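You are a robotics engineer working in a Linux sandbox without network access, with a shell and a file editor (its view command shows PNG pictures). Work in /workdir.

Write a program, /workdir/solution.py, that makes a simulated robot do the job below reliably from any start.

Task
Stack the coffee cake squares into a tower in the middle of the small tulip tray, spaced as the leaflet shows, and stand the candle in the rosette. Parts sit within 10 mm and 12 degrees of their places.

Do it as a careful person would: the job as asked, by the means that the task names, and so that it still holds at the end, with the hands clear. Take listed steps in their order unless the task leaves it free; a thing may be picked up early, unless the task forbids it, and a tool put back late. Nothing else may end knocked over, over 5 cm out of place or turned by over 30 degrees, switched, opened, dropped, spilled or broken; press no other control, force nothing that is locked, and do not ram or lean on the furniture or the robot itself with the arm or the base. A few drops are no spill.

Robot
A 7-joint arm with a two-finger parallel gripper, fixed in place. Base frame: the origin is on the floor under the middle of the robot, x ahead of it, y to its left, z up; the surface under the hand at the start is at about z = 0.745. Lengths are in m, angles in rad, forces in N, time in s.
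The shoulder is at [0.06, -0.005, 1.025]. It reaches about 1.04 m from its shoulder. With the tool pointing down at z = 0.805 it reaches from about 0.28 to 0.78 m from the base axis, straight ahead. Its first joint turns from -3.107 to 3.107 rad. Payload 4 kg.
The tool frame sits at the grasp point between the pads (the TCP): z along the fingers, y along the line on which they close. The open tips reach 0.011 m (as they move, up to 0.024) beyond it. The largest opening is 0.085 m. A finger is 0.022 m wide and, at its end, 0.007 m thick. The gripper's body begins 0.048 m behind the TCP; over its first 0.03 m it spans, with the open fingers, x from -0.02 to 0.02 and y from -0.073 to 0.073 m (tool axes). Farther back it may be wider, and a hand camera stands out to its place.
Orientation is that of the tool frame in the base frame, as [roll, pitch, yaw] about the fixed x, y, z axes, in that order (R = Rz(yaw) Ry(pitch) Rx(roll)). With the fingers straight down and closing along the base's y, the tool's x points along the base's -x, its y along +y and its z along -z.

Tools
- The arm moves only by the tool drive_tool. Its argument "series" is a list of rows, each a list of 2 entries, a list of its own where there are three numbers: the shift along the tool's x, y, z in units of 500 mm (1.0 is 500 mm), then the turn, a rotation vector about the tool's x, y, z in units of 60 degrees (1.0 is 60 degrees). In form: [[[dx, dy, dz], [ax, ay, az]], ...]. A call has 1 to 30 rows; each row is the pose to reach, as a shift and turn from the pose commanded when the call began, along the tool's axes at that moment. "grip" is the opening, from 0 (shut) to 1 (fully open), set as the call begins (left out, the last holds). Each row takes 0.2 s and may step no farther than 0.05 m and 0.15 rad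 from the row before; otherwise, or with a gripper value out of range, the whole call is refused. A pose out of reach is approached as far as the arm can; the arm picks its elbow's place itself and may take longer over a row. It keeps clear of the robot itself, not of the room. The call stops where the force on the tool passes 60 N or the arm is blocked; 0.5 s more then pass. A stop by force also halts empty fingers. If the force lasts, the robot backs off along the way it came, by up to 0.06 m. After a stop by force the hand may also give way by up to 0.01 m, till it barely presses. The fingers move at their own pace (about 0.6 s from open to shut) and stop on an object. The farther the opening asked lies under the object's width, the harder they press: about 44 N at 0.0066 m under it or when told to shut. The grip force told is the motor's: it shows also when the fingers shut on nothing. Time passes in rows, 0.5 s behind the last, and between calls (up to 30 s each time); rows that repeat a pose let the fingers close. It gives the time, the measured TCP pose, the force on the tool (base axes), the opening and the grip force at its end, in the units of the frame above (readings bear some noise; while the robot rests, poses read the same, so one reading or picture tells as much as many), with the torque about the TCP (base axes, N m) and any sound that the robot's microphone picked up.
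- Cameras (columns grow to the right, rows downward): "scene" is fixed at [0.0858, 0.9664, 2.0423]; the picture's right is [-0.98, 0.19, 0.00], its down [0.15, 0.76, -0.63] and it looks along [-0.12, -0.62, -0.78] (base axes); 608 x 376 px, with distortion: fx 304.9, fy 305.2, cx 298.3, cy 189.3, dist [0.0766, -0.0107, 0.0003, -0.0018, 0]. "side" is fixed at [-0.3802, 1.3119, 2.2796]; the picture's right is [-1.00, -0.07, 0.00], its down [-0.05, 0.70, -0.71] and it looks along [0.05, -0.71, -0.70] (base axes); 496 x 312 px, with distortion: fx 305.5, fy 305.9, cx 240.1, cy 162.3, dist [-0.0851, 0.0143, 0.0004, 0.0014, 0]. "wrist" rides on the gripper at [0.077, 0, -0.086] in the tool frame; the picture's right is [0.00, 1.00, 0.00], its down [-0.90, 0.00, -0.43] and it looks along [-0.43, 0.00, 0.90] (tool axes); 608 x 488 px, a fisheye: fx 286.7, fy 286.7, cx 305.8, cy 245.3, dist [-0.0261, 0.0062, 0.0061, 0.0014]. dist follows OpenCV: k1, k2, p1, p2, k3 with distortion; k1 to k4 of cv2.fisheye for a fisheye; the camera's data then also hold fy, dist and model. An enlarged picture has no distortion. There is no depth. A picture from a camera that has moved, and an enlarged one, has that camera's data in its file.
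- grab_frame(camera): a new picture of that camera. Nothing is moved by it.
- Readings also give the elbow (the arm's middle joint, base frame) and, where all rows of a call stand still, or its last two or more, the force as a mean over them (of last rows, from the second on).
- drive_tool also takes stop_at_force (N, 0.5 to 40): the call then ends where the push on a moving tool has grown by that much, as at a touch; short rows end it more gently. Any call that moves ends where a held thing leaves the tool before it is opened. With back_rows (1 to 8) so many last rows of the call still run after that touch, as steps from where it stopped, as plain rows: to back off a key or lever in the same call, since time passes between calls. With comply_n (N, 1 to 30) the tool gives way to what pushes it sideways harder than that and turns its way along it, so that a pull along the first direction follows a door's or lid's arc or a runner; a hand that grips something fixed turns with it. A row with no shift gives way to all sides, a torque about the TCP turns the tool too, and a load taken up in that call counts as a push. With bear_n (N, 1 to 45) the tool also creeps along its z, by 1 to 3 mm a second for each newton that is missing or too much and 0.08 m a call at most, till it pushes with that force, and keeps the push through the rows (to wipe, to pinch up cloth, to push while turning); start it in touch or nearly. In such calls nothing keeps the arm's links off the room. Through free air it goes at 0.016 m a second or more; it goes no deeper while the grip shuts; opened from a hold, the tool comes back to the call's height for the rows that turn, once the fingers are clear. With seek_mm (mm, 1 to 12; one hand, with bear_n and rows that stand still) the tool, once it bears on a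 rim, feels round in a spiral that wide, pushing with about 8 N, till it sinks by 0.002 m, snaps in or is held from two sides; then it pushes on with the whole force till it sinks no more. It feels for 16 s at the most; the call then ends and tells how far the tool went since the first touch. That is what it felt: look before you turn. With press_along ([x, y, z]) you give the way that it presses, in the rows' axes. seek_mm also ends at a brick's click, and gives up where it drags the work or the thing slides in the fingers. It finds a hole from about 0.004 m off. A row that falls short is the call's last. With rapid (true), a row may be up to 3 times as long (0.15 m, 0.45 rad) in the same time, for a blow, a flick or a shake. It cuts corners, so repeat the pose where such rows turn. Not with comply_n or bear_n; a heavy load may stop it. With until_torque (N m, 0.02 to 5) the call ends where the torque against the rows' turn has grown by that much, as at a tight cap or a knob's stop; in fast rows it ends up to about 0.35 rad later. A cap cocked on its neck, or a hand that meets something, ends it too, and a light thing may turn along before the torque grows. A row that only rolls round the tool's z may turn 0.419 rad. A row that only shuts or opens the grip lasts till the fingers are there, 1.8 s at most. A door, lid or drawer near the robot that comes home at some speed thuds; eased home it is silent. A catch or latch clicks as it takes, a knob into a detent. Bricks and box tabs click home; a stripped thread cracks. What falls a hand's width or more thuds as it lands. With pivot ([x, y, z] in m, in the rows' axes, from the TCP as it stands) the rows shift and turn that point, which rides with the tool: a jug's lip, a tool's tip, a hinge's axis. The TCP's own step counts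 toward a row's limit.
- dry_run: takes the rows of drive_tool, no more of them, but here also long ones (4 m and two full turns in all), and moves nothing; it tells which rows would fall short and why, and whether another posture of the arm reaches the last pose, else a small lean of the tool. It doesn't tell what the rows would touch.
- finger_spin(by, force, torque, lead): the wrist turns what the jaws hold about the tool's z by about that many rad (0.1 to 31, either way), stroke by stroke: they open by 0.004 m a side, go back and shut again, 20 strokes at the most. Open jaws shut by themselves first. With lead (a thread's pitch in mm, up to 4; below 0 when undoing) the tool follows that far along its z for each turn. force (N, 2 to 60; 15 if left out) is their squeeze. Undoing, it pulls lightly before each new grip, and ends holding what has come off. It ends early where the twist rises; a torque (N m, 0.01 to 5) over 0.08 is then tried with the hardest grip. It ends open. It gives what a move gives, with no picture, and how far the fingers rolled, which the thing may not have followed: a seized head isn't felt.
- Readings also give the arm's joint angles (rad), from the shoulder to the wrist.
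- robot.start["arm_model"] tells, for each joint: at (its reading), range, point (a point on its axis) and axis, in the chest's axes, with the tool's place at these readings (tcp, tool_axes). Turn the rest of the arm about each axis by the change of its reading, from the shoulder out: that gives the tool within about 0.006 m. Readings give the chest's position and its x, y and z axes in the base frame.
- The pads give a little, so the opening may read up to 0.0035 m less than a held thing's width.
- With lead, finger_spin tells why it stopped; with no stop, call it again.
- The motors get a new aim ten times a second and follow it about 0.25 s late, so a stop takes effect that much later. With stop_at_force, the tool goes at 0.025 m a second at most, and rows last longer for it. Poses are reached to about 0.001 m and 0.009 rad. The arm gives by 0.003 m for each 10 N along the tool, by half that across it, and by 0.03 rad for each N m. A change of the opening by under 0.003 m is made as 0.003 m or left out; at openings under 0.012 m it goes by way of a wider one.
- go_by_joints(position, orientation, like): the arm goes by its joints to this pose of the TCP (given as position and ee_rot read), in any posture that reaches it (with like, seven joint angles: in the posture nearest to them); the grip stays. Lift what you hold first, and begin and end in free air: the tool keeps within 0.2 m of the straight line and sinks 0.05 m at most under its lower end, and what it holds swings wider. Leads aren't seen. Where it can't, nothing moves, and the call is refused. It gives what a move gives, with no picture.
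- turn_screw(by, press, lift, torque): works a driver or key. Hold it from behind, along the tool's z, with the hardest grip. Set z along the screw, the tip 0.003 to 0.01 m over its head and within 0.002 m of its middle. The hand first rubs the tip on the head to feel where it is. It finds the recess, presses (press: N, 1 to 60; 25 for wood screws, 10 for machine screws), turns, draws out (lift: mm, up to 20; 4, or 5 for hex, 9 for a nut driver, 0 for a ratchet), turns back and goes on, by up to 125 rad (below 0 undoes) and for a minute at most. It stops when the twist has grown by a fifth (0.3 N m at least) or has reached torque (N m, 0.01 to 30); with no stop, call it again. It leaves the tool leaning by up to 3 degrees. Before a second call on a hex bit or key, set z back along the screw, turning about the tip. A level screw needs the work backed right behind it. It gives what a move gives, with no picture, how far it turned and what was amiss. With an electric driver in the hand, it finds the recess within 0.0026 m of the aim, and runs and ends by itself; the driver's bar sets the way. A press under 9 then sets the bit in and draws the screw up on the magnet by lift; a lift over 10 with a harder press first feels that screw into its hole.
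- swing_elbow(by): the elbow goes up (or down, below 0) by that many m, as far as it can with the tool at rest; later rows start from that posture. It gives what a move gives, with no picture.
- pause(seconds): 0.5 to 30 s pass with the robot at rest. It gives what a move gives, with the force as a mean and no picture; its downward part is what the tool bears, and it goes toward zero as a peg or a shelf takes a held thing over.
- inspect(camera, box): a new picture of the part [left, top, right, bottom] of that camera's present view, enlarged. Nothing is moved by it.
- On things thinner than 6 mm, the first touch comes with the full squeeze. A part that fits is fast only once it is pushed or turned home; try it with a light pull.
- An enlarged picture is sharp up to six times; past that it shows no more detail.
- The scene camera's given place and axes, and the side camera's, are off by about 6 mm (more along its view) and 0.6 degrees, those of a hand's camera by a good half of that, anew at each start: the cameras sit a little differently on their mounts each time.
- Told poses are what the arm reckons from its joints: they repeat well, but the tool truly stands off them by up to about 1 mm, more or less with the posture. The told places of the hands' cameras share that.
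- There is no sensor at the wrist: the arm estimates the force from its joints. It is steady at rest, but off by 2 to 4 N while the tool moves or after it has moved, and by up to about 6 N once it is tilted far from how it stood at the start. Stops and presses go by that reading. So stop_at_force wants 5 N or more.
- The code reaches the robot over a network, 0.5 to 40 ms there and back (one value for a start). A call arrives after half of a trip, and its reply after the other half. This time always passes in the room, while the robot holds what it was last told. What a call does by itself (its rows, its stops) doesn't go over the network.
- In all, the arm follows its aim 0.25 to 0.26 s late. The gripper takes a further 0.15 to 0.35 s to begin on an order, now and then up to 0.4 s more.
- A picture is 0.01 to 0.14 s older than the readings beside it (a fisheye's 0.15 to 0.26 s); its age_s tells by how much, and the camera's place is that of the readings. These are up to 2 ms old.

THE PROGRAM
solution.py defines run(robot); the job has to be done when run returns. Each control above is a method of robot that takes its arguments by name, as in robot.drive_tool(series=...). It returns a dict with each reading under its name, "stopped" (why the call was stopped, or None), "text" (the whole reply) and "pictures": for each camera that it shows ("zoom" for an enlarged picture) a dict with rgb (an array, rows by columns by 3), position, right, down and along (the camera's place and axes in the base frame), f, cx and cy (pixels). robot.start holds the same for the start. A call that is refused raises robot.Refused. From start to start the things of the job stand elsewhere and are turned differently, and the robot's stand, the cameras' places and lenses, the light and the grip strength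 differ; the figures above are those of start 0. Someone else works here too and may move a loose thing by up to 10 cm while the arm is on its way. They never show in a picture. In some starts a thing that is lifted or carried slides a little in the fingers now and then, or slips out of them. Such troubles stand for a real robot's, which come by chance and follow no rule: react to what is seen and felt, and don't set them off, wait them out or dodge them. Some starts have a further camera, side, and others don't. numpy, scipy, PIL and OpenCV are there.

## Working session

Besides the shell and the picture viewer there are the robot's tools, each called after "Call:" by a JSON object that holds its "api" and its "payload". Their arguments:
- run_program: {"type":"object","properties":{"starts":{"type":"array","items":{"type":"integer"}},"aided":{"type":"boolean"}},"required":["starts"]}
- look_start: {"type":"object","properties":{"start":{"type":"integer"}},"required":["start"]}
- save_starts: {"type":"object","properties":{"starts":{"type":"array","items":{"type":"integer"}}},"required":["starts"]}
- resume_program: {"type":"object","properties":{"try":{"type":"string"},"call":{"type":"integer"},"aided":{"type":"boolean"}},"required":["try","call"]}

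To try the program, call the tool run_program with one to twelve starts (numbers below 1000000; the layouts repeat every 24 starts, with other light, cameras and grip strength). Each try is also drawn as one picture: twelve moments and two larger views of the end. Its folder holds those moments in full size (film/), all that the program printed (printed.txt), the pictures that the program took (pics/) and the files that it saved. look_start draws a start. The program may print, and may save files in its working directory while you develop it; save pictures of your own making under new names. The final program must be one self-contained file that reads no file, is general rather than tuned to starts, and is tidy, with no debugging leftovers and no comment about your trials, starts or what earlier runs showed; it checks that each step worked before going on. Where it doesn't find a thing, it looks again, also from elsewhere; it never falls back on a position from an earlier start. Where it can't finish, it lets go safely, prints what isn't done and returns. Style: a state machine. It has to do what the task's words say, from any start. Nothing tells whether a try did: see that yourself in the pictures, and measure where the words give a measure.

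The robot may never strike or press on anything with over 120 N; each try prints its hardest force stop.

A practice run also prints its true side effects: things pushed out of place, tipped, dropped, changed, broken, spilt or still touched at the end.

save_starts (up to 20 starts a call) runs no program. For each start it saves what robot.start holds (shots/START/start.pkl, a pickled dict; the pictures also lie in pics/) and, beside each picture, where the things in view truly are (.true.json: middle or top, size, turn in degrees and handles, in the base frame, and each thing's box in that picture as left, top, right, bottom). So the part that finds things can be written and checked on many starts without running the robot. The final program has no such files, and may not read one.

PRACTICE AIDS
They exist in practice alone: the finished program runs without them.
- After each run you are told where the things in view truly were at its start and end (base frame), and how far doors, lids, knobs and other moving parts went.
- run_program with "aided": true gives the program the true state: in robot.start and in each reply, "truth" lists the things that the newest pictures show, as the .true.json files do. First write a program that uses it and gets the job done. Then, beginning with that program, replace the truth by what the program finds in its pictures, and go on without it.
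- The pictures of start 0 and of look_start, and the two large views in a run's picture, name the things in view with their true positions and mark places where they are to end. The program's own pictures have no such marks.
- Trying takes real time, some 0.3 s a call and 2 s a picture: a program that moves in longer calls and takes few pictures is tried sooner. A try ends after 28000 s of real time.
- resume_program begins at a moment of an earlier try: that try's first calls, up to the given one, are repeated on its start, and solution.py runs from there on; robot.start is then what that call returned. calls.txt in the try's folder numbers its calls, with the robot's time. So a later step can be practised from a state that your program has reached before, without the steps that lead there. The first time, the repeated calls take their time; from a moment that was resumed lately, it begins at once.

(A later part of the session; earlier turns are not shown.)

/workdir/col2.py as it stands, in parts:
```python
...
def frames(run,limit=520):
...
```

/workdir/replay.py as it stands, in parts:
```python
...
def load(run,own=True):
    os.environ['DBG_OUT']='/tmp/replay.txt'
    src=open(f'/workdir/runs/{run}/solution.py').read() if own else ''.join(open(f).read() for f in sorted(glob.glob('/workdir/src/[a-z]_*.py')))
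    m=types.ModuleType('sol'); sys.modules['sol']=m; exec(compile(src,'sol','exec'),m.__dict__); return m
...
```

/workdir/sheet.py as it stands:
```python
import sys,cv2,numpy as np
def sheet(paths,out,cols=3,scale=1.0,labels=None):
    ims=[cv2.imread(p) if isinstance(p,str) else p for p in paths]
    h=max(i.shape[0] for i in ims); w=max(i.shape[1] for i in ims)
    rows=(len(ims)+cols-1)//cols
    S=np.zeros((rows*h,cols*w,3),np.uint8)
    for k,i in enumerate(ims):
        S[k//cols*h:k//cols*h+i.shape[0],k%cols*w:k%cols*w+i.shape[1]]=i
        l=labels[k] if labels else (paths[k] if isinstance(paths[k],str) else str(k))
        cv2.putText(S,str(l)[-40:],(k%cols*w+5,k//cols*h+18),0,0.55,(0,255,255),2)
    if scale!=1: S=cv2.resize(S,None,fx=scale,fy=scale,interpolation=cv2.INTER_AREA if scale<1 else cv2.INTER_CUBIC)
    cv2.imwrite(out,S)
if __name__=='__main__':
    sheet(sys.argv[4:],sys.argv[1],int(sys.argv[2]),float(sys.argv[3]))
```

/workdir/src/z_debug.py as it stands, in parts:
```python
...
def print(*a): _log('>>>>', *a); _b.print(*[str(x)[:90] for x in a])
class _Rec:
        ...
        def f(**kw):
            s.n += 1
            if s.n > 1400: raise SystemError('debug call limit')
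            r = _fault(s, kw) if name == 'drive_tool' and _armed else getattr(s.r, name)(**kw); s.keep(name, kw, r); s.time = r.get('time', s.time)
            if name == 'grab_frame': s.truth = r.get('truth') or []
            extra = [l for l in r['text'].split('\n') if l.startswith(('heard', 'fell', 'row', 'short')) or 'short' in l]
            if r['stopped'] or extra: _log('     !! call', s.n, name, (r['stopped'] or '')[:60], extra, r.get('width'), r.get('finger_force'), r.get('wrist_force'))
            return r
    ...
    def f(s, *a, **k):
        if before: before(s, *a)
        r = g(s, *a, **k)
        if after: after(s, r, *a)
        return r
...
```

```bash
cd /workdir; ls shots | head -5; ls shots/1000 shots/1000/pics; python - <<'E'
import json
d=json.load(open('shots/1000/pics/000_scene.true.json'))
print(json.dumps(d)[:3000])
E
ls v | head -80; ls runs | head -80
```

```text
0
1
10
1000
1001
shots/1000:
pics
start.pkl

shots/1000/pics:
000_scene.json
000_scene.png
000_scene.true.json
000_side.json
000_side.png
000_side.true.json
000_wrist.json
000_wrist.png
000_wrist.true.json
{"time_s": 0.0, "things": [{"name": "small tulip tray", "centre": [0.58, -0.06, 0.761], "size": [0.333, 0.224, 0.033], "yaw": -90.0, "tilt": 0, "foot_top_z": [0.745, 0.778], "handles": [[0.58, 0.101, 0.771], [0.58, -0.22, 0.771]], "box": [428, 122, 497, 161]}, {"name": "chocolate-topped cake square", "centre": [0.655, -0.284, 0.773], "size": [0.048, 0.048, 0.036], "yaw": -88.0, "tilt": 0, "foot_top_z": [0.755, 0.791], "box": [491, 155, 506, 166]}, {"name": "white-iced cake square", "centre": [0.513, -0.444, 0.763], "size": [0.048, 0.048, 0.036], "yaw": -21.0, "tilt": 0, "foot_top_z": [0.745, 0.781], "box": [490, 180, 505, 192]}, {"name": "white-iced cake square", "centre": [0.655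, 0.164, 0.773], "size": [0.048, 0.048, 0.036], "yaw": -91.0, "tilt": 0, "foot_top_z": [0.755, 0.791], "box": [442, 114, 454, 124]}, {"name": "white-iced cake square", "centre": [0.495, -0.284, 0.773], "size": [0.048, 0.048, 0.036], "yaw": -83.0, "tilt": 0, "foot_top_z": [0.755, 0.791], "box": [467, 161, 481, 173]}, {"name": "chocolate-topped cake square", "centre": [0.575, -0.366, 0.773], "size": [0.048, 0.048, 0.036], "yaw": -84.0, "tilt": 0, "foot_top_z": [0.755, 0.791], "box": [490, 167, 505, 179]}, {"name": "chocolate-topped cake square", "centre": [0.735, -0.284, 0.773], "size": [0.048, 0.048, 0.036], "yaw": -85.0, "tilt": 0, "foot_top_z": [0.755, 0.791], "box": [504, 151, 519, 163]}, {"name": "white-iced cake square", "centre": [0.495, 0.164, 0.773], "size": [0.048, 0.048, 0.036], "yaw": -91.0, "tilt": 0, "foot_top_z": [0.755, 0.791], "box": [420, 119, 431, 129]}, {"name": "chocolate-topped cake square", "centre": [0.575, 0.246, 0.773], "size": [0.048, 0.048, 0.036], "yaw": -90.0, "tilt": 0, "foot_top_z": [0.755, 0.791], "box": [423, 109, 435, 119]}, {"name": "chocolate-topped cake square", "centre": [0.655, -0.366, 0.773], "size": [0.048, 0.048, 0.036], "yaw": -88.0, "tilt": 0, "foot_top_z": [0.755, 0.791], "box": [503, 163, 518, 176]}, {"name": "coffee-iced cake square", "centre": [0.566, 0.16, 0.773], "size": [0.048, 0.048, 0.036], "yaw": 51.0, "tilt": 0, "foot_top_z": [0.755, 0.791], "box": [431, 116, 441, 127]}, {"name": "coffee-iced cake square", "centre": [0.495, 0.246, 0.773], "size": [0.048, 0.048, 0.036], "yaw": -89.0, "tilt": 0, "foot_top_z": [0.755, 0.791], "box": [412, 112, 424, 122]}, {"name": "coffee-iced cake square", "centre": [0.735, 0.246, 0.773], "size": [0.048, 0.048, 0.036], "yaw": -93.0, "tilt": 0, "foot_top_z": [0.755, 0.791], "box": [445,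 105, 456, 114]}, {"name": "coffee-iced cake square", "centre": [0.575, -0.284, 0.773], "size": [0.048, 0.048, 0.036], "yaw": -85.0, "tilt": 0, "foot_top_z": [0.755, 0.791], "box": [480, 157, 494, 169]}, {"name": "rosette cake square", "centre": [0.641, 0.265, 0.78], "size": [0.048, 0.048, 0.05], "yaw": 101.0, "tilt": 0, "foot_top_z": [0.755, 0.805], "box": [431, 106, 442, 116]}, {"name": "birthday candle", "centre": [0.735, -0.366, 0.798], "size": [0.014, 0.014, 0.079], "yaw": -90.0, "tilt": 0, "foot_top_z
a.png
b.png
x.png
002_start1
004_start0
005_start0
006_start0
007_start0
008_start0
009_start0
010_start0
011_start10
011_start12
011_start14
011_start15
011_start4
011_start7
012_start0
013_start12
013_start15
014_start0
014_start10
014_start12
014_start14
014_start15
014_start16
014_start22
014_start4
014_start7
014_start9
015_start12
016_start12
016_start15
017_start0
018_start0
019_start10
019_start12
019_start15
019_start4
020_start4
021_start4
022_start4
023_start1
023_start12
023_start2
023_start3
023_start5
023_start6
024_start4
025_start3
025_start4
026_start11
026_start13
026_start14
026_start7
026_start8
026_start9
027_start13
027_start16
027_start17
027_start18
027_start19
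027_start20
032_start1011
032_start1026
032_start1041
032_start20
033_start2000
033_start2003
033_start2100
033_start2200
034_start112
034_start21
034_start22
034_start23
```

```bash
cd /workdir; tail -90 runs/034_start21/out.txt
```

```text
     seen white [581  49 768] y-0 t1 err [ 2.  -0.2  0.9] y-0 (true tilt 0) c0.73 s0.87 n56 misfit 0.20
MOVE 7 7 ('white [ 494 -316  772] y-4 t0 err [-0.7 -0.3 -1.4] y0 (true tilt 0)', 'grasp', [-0.07, -0.0, 0.0], 0.062, 'drop', [-1.57, -0.0, -0.0], np.float64(0.47))
[238 315s] approach
     seen white [ 496 -316  773] y-4 t0 err [ 1.4  0.2 -0. ] y0 (true tilt 0) c0.93 s0.95 n56
     seen white [ 497 -316  774] y-4 t1 err [1.7 0.3 0.7] y0 (true tilt 0) c0.95 s0.97 n56
     seen white [ 497 -316  774] y-4 t1 err [1.8 0.2 0.6] y0 (true tilt 0) c0.95 s0.96 n56
[246 325s] grip
     fingers True 0.043 3.9
[253 333s] carry
[255 338s] lower
     held white [646 -16 827] y0 t0 err [ 0.4 -1.1  1. ] y0 (true tilt 1) in hand [-0.7 -0.5 21.2] c0.83 s1.00 n44 0.043 3.6
     tray c0.00 s1.00 n38 [-0.8 -0.2  1.3]
     held white [646 -17 775] y-0 t1 err [ 0.5 -1.4  1.1] y-0 (true tilt 1) in hand [-0.2 -0.1 20.8] c0.80 s1.00 n46 0.043 3.2
     tray c0.00 s0.79 n29 [-0.5 -0.7  3.8]
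[259 342s] release
     fingers True 0.0522 0.1
[264 348s] check
     tray c0.00 s1.00 n44 [-0.3 -0.  -1.1]
     seen white [647 -17 768] y-1 t0 err [ 0.8 -1.1  1. ] y0 (true tilt 0) c0.80 s0.96 n56 misfit 0.29
MOVE 8 8 ('white [ 494 -233  772] y6 t0 err [-0.5  0.6 -1.4] y-1 (true tilt 0)', 'grasp', [-1.46, 0.0, 0.0], 0.062, 'drop', [-1.57, -0.0, 0.0], np.float64(0.43))
[265 348s] approach
     seen white [ 496 -235  773] y6 t0 err [ 0.5 -0.9  0. ] y-1 (true tilt 0) c0.93 s0.98 n56
     seen white [ 495 -235  774] y7 t1 err [ 0.2 -1.3  0.7] y-0 (true tilt 0) c0.94 s1.00 n56
     seen white [ 495 -235  774] y7 t1 err [ 0.2 -1.5  0.7] y-0 (true tilt 0) c0.94 s0.91 n56
[272 356s] grip
     fingers True 0.043 3.7
[278 363s] carry
     !! call 279 drive_tool stopped in row 9: the held thing left the tool; the commande [] 0.0441 0.1 [0.6, 0.7, 2.0]
     fingers True 0.0441 0.1
     last evidence c0.19 s0.56 n50
>>>> carry: the white square slipped out of the fingers
[283 368s] search [512.5 -15.2 848. ]
   tray tray [581 -17 745] y-0 t0 err [0.7 0.3 0.4] y-0 (true tilt 0)
      white [579 -84 767] y-1 t0 err [ 0.9 -0.6 -0.4] y0 (true tilt 0)
      white [647 -16 766] y-1 t0 err [ 1.4  0.3 -1.4] y0 (true tilt 0)
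      white [580  50 766] y-0 t0 err [ 1.1  0.5 -1. ] y-0 (true tilt 0)
      choco [580 -18 766] y0 t0 err [ 1.1  0.4 -1.2] y0 (true tilt 0)
      choco [644  48 766] y-0 t0 err [ 1.6  0.  -1.4] y-0 (true tilt 0)
      choco [515 -81 766] y-0 t0 err [ 0.6 -1.1 -1.3] y-0 (true tilt 0)
      choco [515  48 765] y0 t0 err [ 0.4  0.8 -1.6] y0 (true tilt 0)
      choco [643 -82 766] y-1 t0 err [ 0.9  0.1 -1.2] y-1 (true tilt 0)
   missing {'white': 1}
[292 385s] search [420.  -16.9 745. ]
   tray tray [582 -17 745] y-0 t0 err [1.5 0.1 0.4] y-0 (true tilt 0)
      white [580 -84 767] y-0 t0 err [ 1.7 -0.8 -0.1] y1 (true tilt 0)
      white [581  49 767] y-0 t0 err [ 1.5  0.2 -0.4] y-0 (true tilt 0)
      choco [581 -18 765] y0 t0 err [ 2.   0.1 -1.8] y0 (true tilt 0)
      choco [515 -81 766] y-0 t0 err [ 1.2 -1.  -0.6] y-0 (true tilt 0)
      choco [516  47 766] y-0 t0 err [ 1.1  0.4 -1.1] y-0 (true tilt 0)
   missing {'white': 1}
[301 403s] search [640.  -16.9 745. ]
   tray tray [580 -17 745] y-0 t0 err [-0.2  0.1  0.4] y-0 (true tilt 0)
      white [578 -84 766] y-0 t0 err [ 0.2 -0.9 -0.7] y1 (true tilt 0)
      white [579  49 766] y-0 t0 err [ 0.1  0.4 -0.8] y-0 (true tilt 0)
      choco [514 -81 766] y-0 t0 err [-0.3 -1.  -1.4] y-0 (true tilt 0)
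      choco [515  48 765] y0 t0 err [-0.5  0.6 -1.5] y0 (true tilt 0)
      choco [642 -82 765] y-0 t0 err [ 0.4 -0.2 -1.7] y-0 (true tilt 0)
      choco [643  48 766] y-1 t0 err [ 0.8  0.1 -1.4] y-1 (true tilt 0)
      white [647 -16 766] y-0 t0 err [ 0.7  0.3 -1.5] y1 (true tilt 0)
      choco [579 -18 765] y0 t0 err [ 0.   0.4 -1.6] y0 (true tilt 0)
   missing {'white': 1}
[311 423s] search [420.  253.1 745. ]
      coffe [496 296 771] y1 t0 err [ 0.8  0.2 -1.8] y0 (true tilt 0)
      coffe [576 214 772] y-6 t0 err [ 1.4 -0.2 -0.7] y0 (true tilt 0)
   missing {'white': 1}
[320 444s] search [ 420.  -286.9  745. ]
      coffe [ 576 -233  773] y5 t0 err [ 1.3  0.5 -0.5] y0 (true tilt 0)
   missing {'white': 1}
[331 466s] search [640.  253.1 745. ]
      coffe [575 214 772] y-6 t0 err [-0.3 -0.2 -1.5] y0 (true tilt 0)
      coffe [736 296 772] y-3 t0 err [ 1.   0.3 -1.1] y-0 (true tilt 0)
      coffe [494 296 772] y0 t0 err [-0.8  0.2 -1.2] y-1 (true tilt 0)
      roset [656 297 770] y-6 t0 err [ 0.7  0.9 -3. ] y0 (true tilt 0)
   missing {'white': 1}
[341 488s] search [ 640.  -286.9  745. ]
      candl [ 737 -316  809] y1 t1 err [ 1.9 -0.  -0.8] y1 (true tilt 0)
      coffe [ 575 -233  772] y5 t0 err [ 0.   0.7 -1.4] y0 (true tilt 0)
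   missing {'white': 1}
[351 509s] search [640.  433.1 745. ]
      coffe [737 295 771] y-3 t0 err [ 1.7 -0.5 -1.6] y-0 (true tilt 0)
      coffe [495 295 773] y-0 t0 err [-0.4 -0.7 -0.5] y-1 (true tilt 0)
      roset [656 296 771] y-6 t0 err [ 0.8 -0.5 -1.9] y-0 (true tilt 0)
   missing {'white': 1}
[361 531s] search [ 640.  -466.9  745. ]
      candl [ 737 -315  810] y1 t2 err [2.8 1.2 0.1] y1 (true tilt 0)
   missing {'white': 1}
MOVE 8 None None
[370 553s] wind_up
>>>> Not done: white in layer 1, coffee in layer 2, coffee in layer 2, coffee in layer 2, coffee in layer 2, rosette in layer 3, candle in layer 4
calls 372 time 561.4 real 565
```

View /workdir/runs/034_start21/film.png

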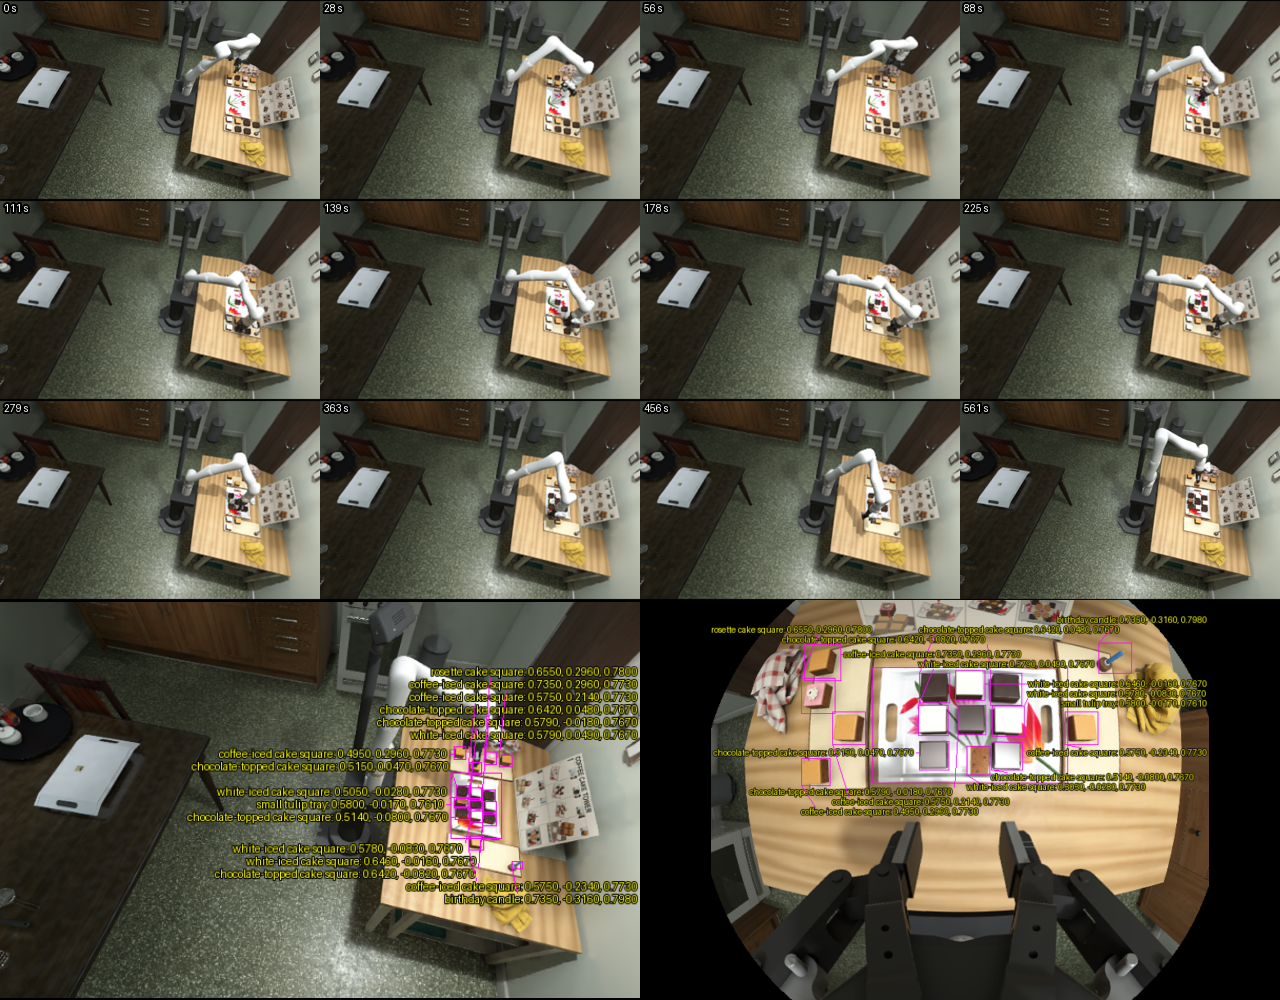

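```bash
cd /workdir; cat rep.py; cat col2.py; cat aug.py; ls runs/034_start21/pics | tail -60 | tr '\n' ' '
```

```text
import pickle,sys,numpy as np
def replies(run):
    f=open(f'/workdir/runs/{run}/replies.pkl','rb'); R=[]
    while True:
        try: R.append(pickle.load(f))
        except EOFError: return R
if __name__=='__main__':
    R=replies(sys.argv[1])
    for n in range(int(sys.argv[2]),int(sys.argv[3])+1):
        name,kw,r=R[n]
        print(n,name,{k:(len(v) if k=='series' else v) for k,v in kw.items()},r.get('time'),r.get('position'),r.get('ee_rot'),r.get('width'),r.get('finger_force'),r.get('wrist_force'),(r['stopped'] or '')[:50])
        if len(sys.argv)>4 and name=='drive_tool':
            for row in kw['series']: print('      ',np.round(np.array(row[0])*500,1),np.round(np.array(row[1])*1.047,2))
        if name=='grab_frame' and len(sys.argv)>4: print([(t['name'][:4],t['centre'],t['yaw'],t['tilt']) for t in r.get('truth',[]) if np.linalg.norm(np.array(t['centre'][:2])-R[n-1][2].get('position',[0,0])[:2])<0.1])
from col import *
from rep import replies
import re
RUNS='020_start4 023_start1 023_start2 023_start3 023_start5 023_start6 026_start11 026_start14 026_start7 026_start8 026_start9 027_start13 027_start16 027_start17 027_start18 027_start19 027_start20 019_start10 019_start15 023_start12 018_start0'.split()
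def frames(run,limit=520):
    R=replies(run)
    fs=sorted((f for f in glob.glob(f'runs/{run}/pics/*_wrist.png') if not f.endswith('/000_wrist.png')),key=lambda f:int(f.split('/')[-1].split('_')[0]))
    mt=re.search(r'mount \[(.*?)\]',open(f'runs/{run}/out.txt').read()); mount=np.array(mt.group(1).split(),float)/1e3
    k=0
    for n,(name,kw,r) in enumerate(R[:limit]):
        if name=='grab_frame':
            yield n,fs[k],r,last,mount; k+=1
        elif 'position' in r: last=r
def mk(f,r,last,mount,fn=None,white=np.ones(3,np.float32)):
    tool=m.Frame(np.array(last['position']),Rotation.from_euler('xyz',last['ee_rot']).as_matrix())
    rgb=cv2.imread(f)[:,:,::-1].copy()
    return m.View(dict(r['pictures']['wrist'],rgb=fn(rgb) if fn else rgb),m.hand_boxes(tool,last['width'])[:-2],mount,white)
FS=m.FACE_MIDDLES[:,None]+0.8*(m.FACE_SAMPLES-m.FACE_MIDDLES[:,None])
def samples(v,T,rid,n):
    th,tray=things(T); out=[]
    sm=cv2.GaussianBlur(v.rgb,(0,0),1.2); H,W=sm.shape[:2]
    ref=np.percentile(v.rgb[H//12:3*H//5,W//6:-W//6],75)
    def add(cls,P,dep,k=99):
        r,c,s=v.lookup(P,dep); x=sm[r[s],c[s]]; d=np.linalg.norm(P[s]-v.camera.centre,axis=1)
        x=np.c_[x,d][d<.45]
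        x=x[np.random.permutation(len(x))[:k]]
        out.extend([rid,n,cls,ref,*p] for p in x)
    for t in th:
        dep=v.depth([b for o in th if o is not t for b in o.boxes])
        if t.kind=='candle': add(6,t.out(np.outer(np.linspace(-.025,.02,8),m.UP)),dep); continue
        for f in (0,2,3,4,5):
            w=m.unit(v.camera.centre-t.out(m.FACE_MIDDLES[f]))@(t.axes@m.FACE_NORMALS[f])
            P=m.FACE_SAMPLES[0] if (f==0 and t.kind=='rosette') else FS[f]
            if w>.35: add(m.KINDS.index(t.kind) if f==0 else 4,t.out(P),dep,8 if t.kind=='rosette' and f==0 else 3)
    dep=v.depth([b for t in th for b in t.boxes])
    if tray:
        add(5,tray.out(m.grid_over([[-.14,-.1],[.14,.1]],.004,.006).reshape(-1,3)),dep,60)
        add(7,m.grid_over([[.28,-.3],[.36,.3]],.005,.745).reshape(-1,3),dep,20)
    return out
if __name__=='__main__':
    S=[]
    for d in DS:
        v,T,_=shot(d); S+=samples(v,T,int(d[6:])+10000,0)
    for run in RUNS:
        try:
            for k,(n,f,r,last,mount) in enumerate(frames(run)):
                if k<5 or k%2: S+=samples(mk(f,r,last,mount),r['truth'],int(run.split('start')[1]),n)
        except Exception as e: print(run,repr(e))
    np.save('samples.npy',np.array(S,np.float32)); print(len(S))
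"""aug.py RUN...: tray search, calibration and the two board searches under changed colours."""
from col2 import *
import time,collections
np.set_printoptions(precision=2,suppress=True,linewidth=200)
rs=np.random.default_rng(0)
def tint(g,noise=0,blur=0):
    def f(rgb):
        x=rgb.astype(np.float32); sat=(x.min(2,keepdims=True)>250)
        x=np.where(sat&(max(g)>=1),255,x*np.array(g,np.float32))
        if blur: x=cv2.GaussianBlur(x,(0,0),blur)
        if noise: x=x+rs.normal(0,noise,x.shape)
        return np.clip(x,0,255).astype(np.uint8)
    return f
AUG=dict(none=None,cool=tint((.92,1,1.06)),warm=tint((1.08,1,.92)),green=tint((.97,1.03,.96)),mag=tint((1.03,.96,1.03),4),bright=tint((1.25,)*3),dark=tint((.6,)*3,3,.8))
def one(run,a):
    F=list(frames(run,70)); fn=AUG[a]; z=np.zeros(6)
    T=[t for fr in F[:13] for t in fr[2]['truth'] if 'yaw' in t]
    T=list({(t['name'],round(t['centre'][0],2),round(t['centre'][1],2)):t for t in T}.values()); th,tray=things(T)
    V=[mk(f,r,l,z,fn) for n,f,r,l,_ in F[:5]]
    rough=m.search_tray(m.sights_of(V[:1]),.745); fit=m.calibrate(rough.thing,V[1:]); w=m.colour_cast(fit.thing,V[1:])
    found=[]; ev=[]
    for k,part in ((5,m.TABLE_PARTS[0]),(9,m.TABLE_PARTS[1])):
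        V=[mk(f,r,l,fit.step[4:],fn,w) for n,f,r,l,_ in F[k:k+4]]; area=m.area_around(np.array([part[0],fit.thing.centre[1]+part[1],0]))
        miss=m.NEEDED-collections.Counter(t.kind for t in found)
        new=m.find_cakes(V,area,fit.thing.centre[2],found,miss,False); found+=new
        if miss['candle']: c=m.find_candle(V,area,.745,found); found+=c; new+=c
        for t in th:
            if m.within(area,t):
                s=m.sight(t,m.sights_of(V,[o for o in th if o is not t]),m.ANY_TILT); ev.append((s.colour,s.support,t.kind))
    bad=[(t.kind,t.centre) for t in found if min([np.linalg.norm(t.centre-o.centre) for o in th if o.kind==t.kind]+[1])>.006]
    lc=min(ev); ls=min(ev,key=lambda e:e[1])
    print(run,'%6s'%a,'tray %.2f %.2f'%(rough.support,fit.support),'%.0f'%(1e3*np.linalg.norm(fit.thing.centre-tray.centre)),np.log(w[:2]/w[1:]),'missing',dict(m.NEEDED-collections.Counter(t.kind for t in found)),'bad',bad,'low c %.2f %s s %.2f %s'%(lc[0],lc[2][:4],ls[1],ls[2][:4]),flush=True)
if __name__=='__main__':
    for run in sys.argv[2:]:
        for a in (AUG if sys.argv[1]=='all' else sys.argv[1].split(',')): one(run,a)
338_wrist.json 338_wrist.png 340_wrist.json 340_wrist.png 344_wrist.json 344_wrist.png 346_wrist.json 346_wrist.png 349_wrist.json 349_wrist.png 351_wrist.json 351_wrist.png 355_wrist.json 355_wrist.png 357_wrist.json 357_wrist.png 359_wrist.json 359_wrist.png 361_wrist.json 361_wrist.png 364_wrist.json 364_wrist.png 368_wrist.json 368_wrist.png 371_wrist.json 371_wrist.png 373_wrist.json 373_wrist.png 376_wrist.json 376_wrist.png 378_wrist.json 378_wrist.png 382_wrist.json 382_wrist.png 384_wrist.json 384_wrist.png 387_wrist.json 387_wrist.png 390_wrist.json 390_wrist.png 392_wrist.json 392_wrist.png 395_wrist.json 395_wrist.png 397_wrist.json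 397_wrist.png 400_wrist.json 400_wrist.png 402_wrist.json 402_wrist.png 405_wrist.json 405_wrist.png 409_wrist.json 409_wrist.png 411_wrist.json 411_wrist.png 413_wrist.json 413_wrist.png 415_wrist.json 415_wrist.png 
```

```bash
cd /workdir; cat col.py | head -40; grep -n "white \[" runs/034_start21/out.txt | head -3; grep mount runs/034_start21/out.txt; cat > f21.py <<'E'
from col2 import *
import collections
np.set_printoptions(precision=3,suppress=True,linewidth=200)
run='034_start21'
F=[fr for fr in frames(run) if 283<fr[0]<=292]
print([(f[0],f[1]) for f in F])
T=F[-1][2]['truth']
for t in T: print(t)
E
python f21.py
```

```text
import glob,json,pickle,cv2,numpy as np,sys
from replay import load
m=load(None,own=False)
from scipy.spatial.transform import Rotation
def shot(d):
    s=pickle.load(open(d+'/start.pkl','rb')); T=json.load(open(d+'/pics/000_wrist.true.json'))['things']
    tool=m.Frame(np.array(s['position']),Rotation.from_euler('xyz',s['ee_rot']).as_matrix())
    v=m.View(s['pictures']['wrist'],m.hand_boxes(tool,s['width'])[:-2],np.zeros(6),np.ones(3,np.float32))
    return v,T,tool
def things(T):
    out=[];tray=None
    for t in T:
        k=m._K.get(t['name'][:4]); A=m.turn(m.UP*np.radians(t['yaw'])); c=np.array(t['centre'],float)
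        if k=='tray': tray=m.Tray(c-m.UP*.0165,A)
        elif k=='candle' and t['tilt']<10: out.append(m.Candle(c+m.UP*.012,np.eye(3)))
        elif k and t['tilt']<3: out.append(m.Cake(c-m.UP*.007*(k=='rosette'),A,k))
    return out,tray
DS=sorted(glob.glob('shots/*'),key=lambda d:int(d.split('/')[1]))
if __name__=='__main__':
    rows=[]
    for d in DS:
        v,T,tool=shot(d); th,tray=things(T)
        dep=v.depth([b for t in th for b in t.boxes])
        sm=cv2.GaussianBlur(v.rgb,(0,0),1.2)
        def samp(P,dep=dep):
            r,c,s=v.lookup(P,dep); return sm[r[s],c[s]]
        tab=samp(m.grid_over([[.3,-.3],[.38,.3]],.005,.745).reshape(-1,3))
        tr=samp(tray.out(m.grid_over([[-.14,-.1],[.14,.1]],.004,.006).reshape(-1,3))) if tray else np.zeros((0,3))
        l=np.log(tr+4); ok=(np.ptp(l,axis=1)<.25)&(tr.max(1)<245)&(tr.min(1)>70)
        g=sm[440:480,270:340].reshape(-1,3); g2=sm[v.free.repeat(2,0).repeat(2,1)[:488,:608]<.2]; g2=g2[(g2.min(1)>12)&(g2.max(1)<90)]
        def ch(x):
            if len(x)==0: return [np.nan]*3
            l=np.log(x+4); return [np.median(l[:,0]-l[:,2]),np.median(l[:,1]-(l[:,0]+l[:,2])/2),np.median(x[:,1])]
        rows.append([int(d[6:])]+ch(tab[tab.max(1)<245])+[np.median(tab[:,0]) if len(tab) else np.nan]+ch(tr[ok])+[ok.sum()]+ch(g)+ch(g2))
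    rows=np.array(rows); np.save('cast.npy',rows)
    np.set_printoptions(precision=3,suppress=True,linewidth=200)
    print(np.nanpercentile(rows,[0,5,25,50,75,95,100],axis=0)[:,1:])
    ok=~np.isnan(rows).any(1); r=rows[ok]
    for a,cols in (('warm',(1,5,9,12)),('green',(2,6,10,13))):
        print(a,np.corrcoef(r[:,cols].T), r[:,cols].std(0), [(r[:,c]-r[:,cols[0]]).std() for c in cols])
3:   tray tray [580 -17 745] y-0 t0 err [-0.   0.1  0.4] y-0 (true tilt 0) mount [-0.   3.3 -1.7 -2.6  5.5  1.8] white [100.3 100.7  99.1]
9:      white [ 494 -316  772] y-4 t0 err [-0.7 -0.3 -1.4] y0 (true tilt 0)
10:      white [ 494 -233  772] y6 t0 err [-0.5  0.6 -1.4] y-1 (true tilt 0)
   tray tray [580 -17 745] y-0 t0 err [-0.   0.1  0.4] y-0 (true tilt 0) mount [-0.   3.3 -1.7 -2.6  5.5  1.8] white [100.3 100.7  99.1]
[(285, 'runs/034_start21/pics/323_wrist.png'), (288, 'runs/034_start21/pics/326_wrist.png'), (290, 'runs/034_start21/pics/328_wrist.png'), (292, 'runs/034_start21/pics/331_wrist.png')]
{'name': 'small tulip tray', 'centre': [0.58, -0.017, 0.761], 'size': [0.333, 0.224, 0.033], 'yaw': -90.0, 'tilt': 0, 'foot_top_z': [0.745, 0.778], 'handles': [[0.581, 0.144, 0.771], [0.579, -0.177, 0.771]]}
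{'name': 'chocolate-topped cake square', 'centre': [0.514, -0.08, 0.767], 'size': [0.048, 0.048, 0.036], 'yaw': 0.0, 'tilt': 0, 'foot_top_z': [0.749, 0.785]}
{'name': 'white-iced cake square', 'centre': [0.646, -0.016, 0.767], 'size': [0.048, 0.048, 0.036], 'yaw': 179.0, 'tilt': 0, 'foot_top_z': [0.749, 0.785]}
{'name': 'white-iced cake square', 'centre': [0.578, -0.083, 0.767], 'size': [0.048, 0.048, 0.036], 'yaw': -91.0, 'tilt': 0, 'foot_top_z': [0.749, 0.785]}
{'name': 'white-iced cake square', 'centre': [0.505, -0.028, 0.773], 'size': [0.048, 0.048, 0.036], 'yaw': 158.0, 'tilt': 90, 'foot_top_z': [0.749, 0.797]}
{'name': 'chocolate-topped cake square', 'centre': [0.642, -0.082, 0.767], 'size': [0.048, 0.048, 0.036], 'yaw': -90.0, 'tilt': 0, 'foot_top_z': [0.749, 0.785]}
{'name': 'chocolate-topped cake square', 'centre': [0.515, 0.047, 0.767], 'size': [0.048, 0.048, 0.036], 'yaw': -90.0, 'tilt': 0, 'foot_top_z': [0.749, 0.785]}
{'name': 'white-iced cake square', 'centre': [0.579, 0.049, 0.767], 'size': [0.048, 0.048, 0.036], 'yaw': -90.0, 'tilt': 0, 'foot_top_z': [0.749, 0.785]}
{'name': 'chocolate-topped cake square', 'centre': [0.579, -0.018, 0.767], 'size': [0.048, 0.048, 0.036], 'yaw': -90.0, 'tilt': 0, 'foot_top_z': [0.749, 0.785]}
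{'name': 'chocolate-topped cake square', 'centre': [0.642, 0.048, 0.767], 'size': [0.048, 0.048, 0.036], 'yaw': -90.0, 'tilt': 0, 'foot_top_z': [0.749, 0.785]}
{'name': 'coffee-iced cake square', 'centre': [0.575, 0.214, 0.773], 'size': [0.048, 0.048, 0.036], 'yaw': -96.0, 'tilt': 0, 'foot_top_z': [0.755, 0.791]}
{'name': 'coffee-iced cake square', 'centre': [0.495, 0.296, 0.773], 'size': [0.048, 0.048, 0.036], 'yaw': -89.0, 'tilt': 0, 'foot_top_z': [0.755, 0.791]}
{'name': 'coffee-iced cake square', 'centre': [0.735, 0.296, 0.773], 'size': [0.048, 0.048, 0.036], 'yaw': -93.0, 'tilt': 0, 'foot_top_z': [0.755, 0.791]}
{'name': 'coffee-iced cake square', 'centre': [0.575, -0.234, 0.773], 'size': [0.048, 0.048, 0.036], 'yaw': -85.0, 'tilt': 0, 'foot_top_z': [0.755, 0.791]}
{'name': 'rosette cake square', 'centre': [0.655, 0.296, 0.78], 'size': [0.048, 0.048, 0.05], 'yaw': -96.0, 'tilt': 0, 'foot_top_z': [0.755, 0.805]}
{'name': 'birthday candle', 'centre': [0.735, -0.316, 0.798], 'size': [0.014, 0.014, 0.079], 'yaw': -90.0, 'tilt': 0, 'foot_top_z': [0.758, 0.837]}
```

```bash
cd /workdir; python sheet.py v/a.png 2 1.2 runs/034_start21/pics/{323,326,328,331}_wrist.png; cat replay.py
```

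```text
"""replay.py RUN [own]: runs the run's (or the current) program on the recorded replies."""
import sys,os,glob,cv2,numpy as np,types
from rep import replies
class End(BaseException): pass
class Fake:
    class Refused(Exception): pass
    def __init__(s,run,stop=None):
        s.R=replies(run); s.n=0; s.start=s.R[0][2]; s.stop=stop
        s.files=iter(sorted(f for f in glob.glob(f'/workdir/runs/{run}/pics/*_wrist.png') if not f.endswith('/000_wrist.png')))
    def __getattr__(s,name):
        def f(**kw):
            s.n+=1
            if s.n>=len(s.R) or s.R[s.n][0]!=name or (s.stop and s.n>s.stop): raise End(s.n,name)
            r=dict(s.R[s.n][2])
            if name=='grab_frame':
                s.file=next(s.files); r['pictures']={'wrist':dict(r['pictures']['wrist'],rgb=cv2.imread(s.file)[:,:,::-1].copy())}
            return r
        return f
def load(run,own=True):
    os.environ['DBG_OUT']='/tmp/replay.txt'
    src=open(f'/workdir/runs/{run}/solution.py').read() if own else ''.join(open(f).read() for f in sorted(glob.glob('/workdir/src/[a-z]_*.py')))
    m=types.ModuleType('sol'); sys.modules['sol']=m; exec(compile(src,'sol','exec'),m.__dict__); return m
def play(m,run,stop=None):
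    try: m.run(Fake(run,stop))
    except End as e: print('ended',e)
```

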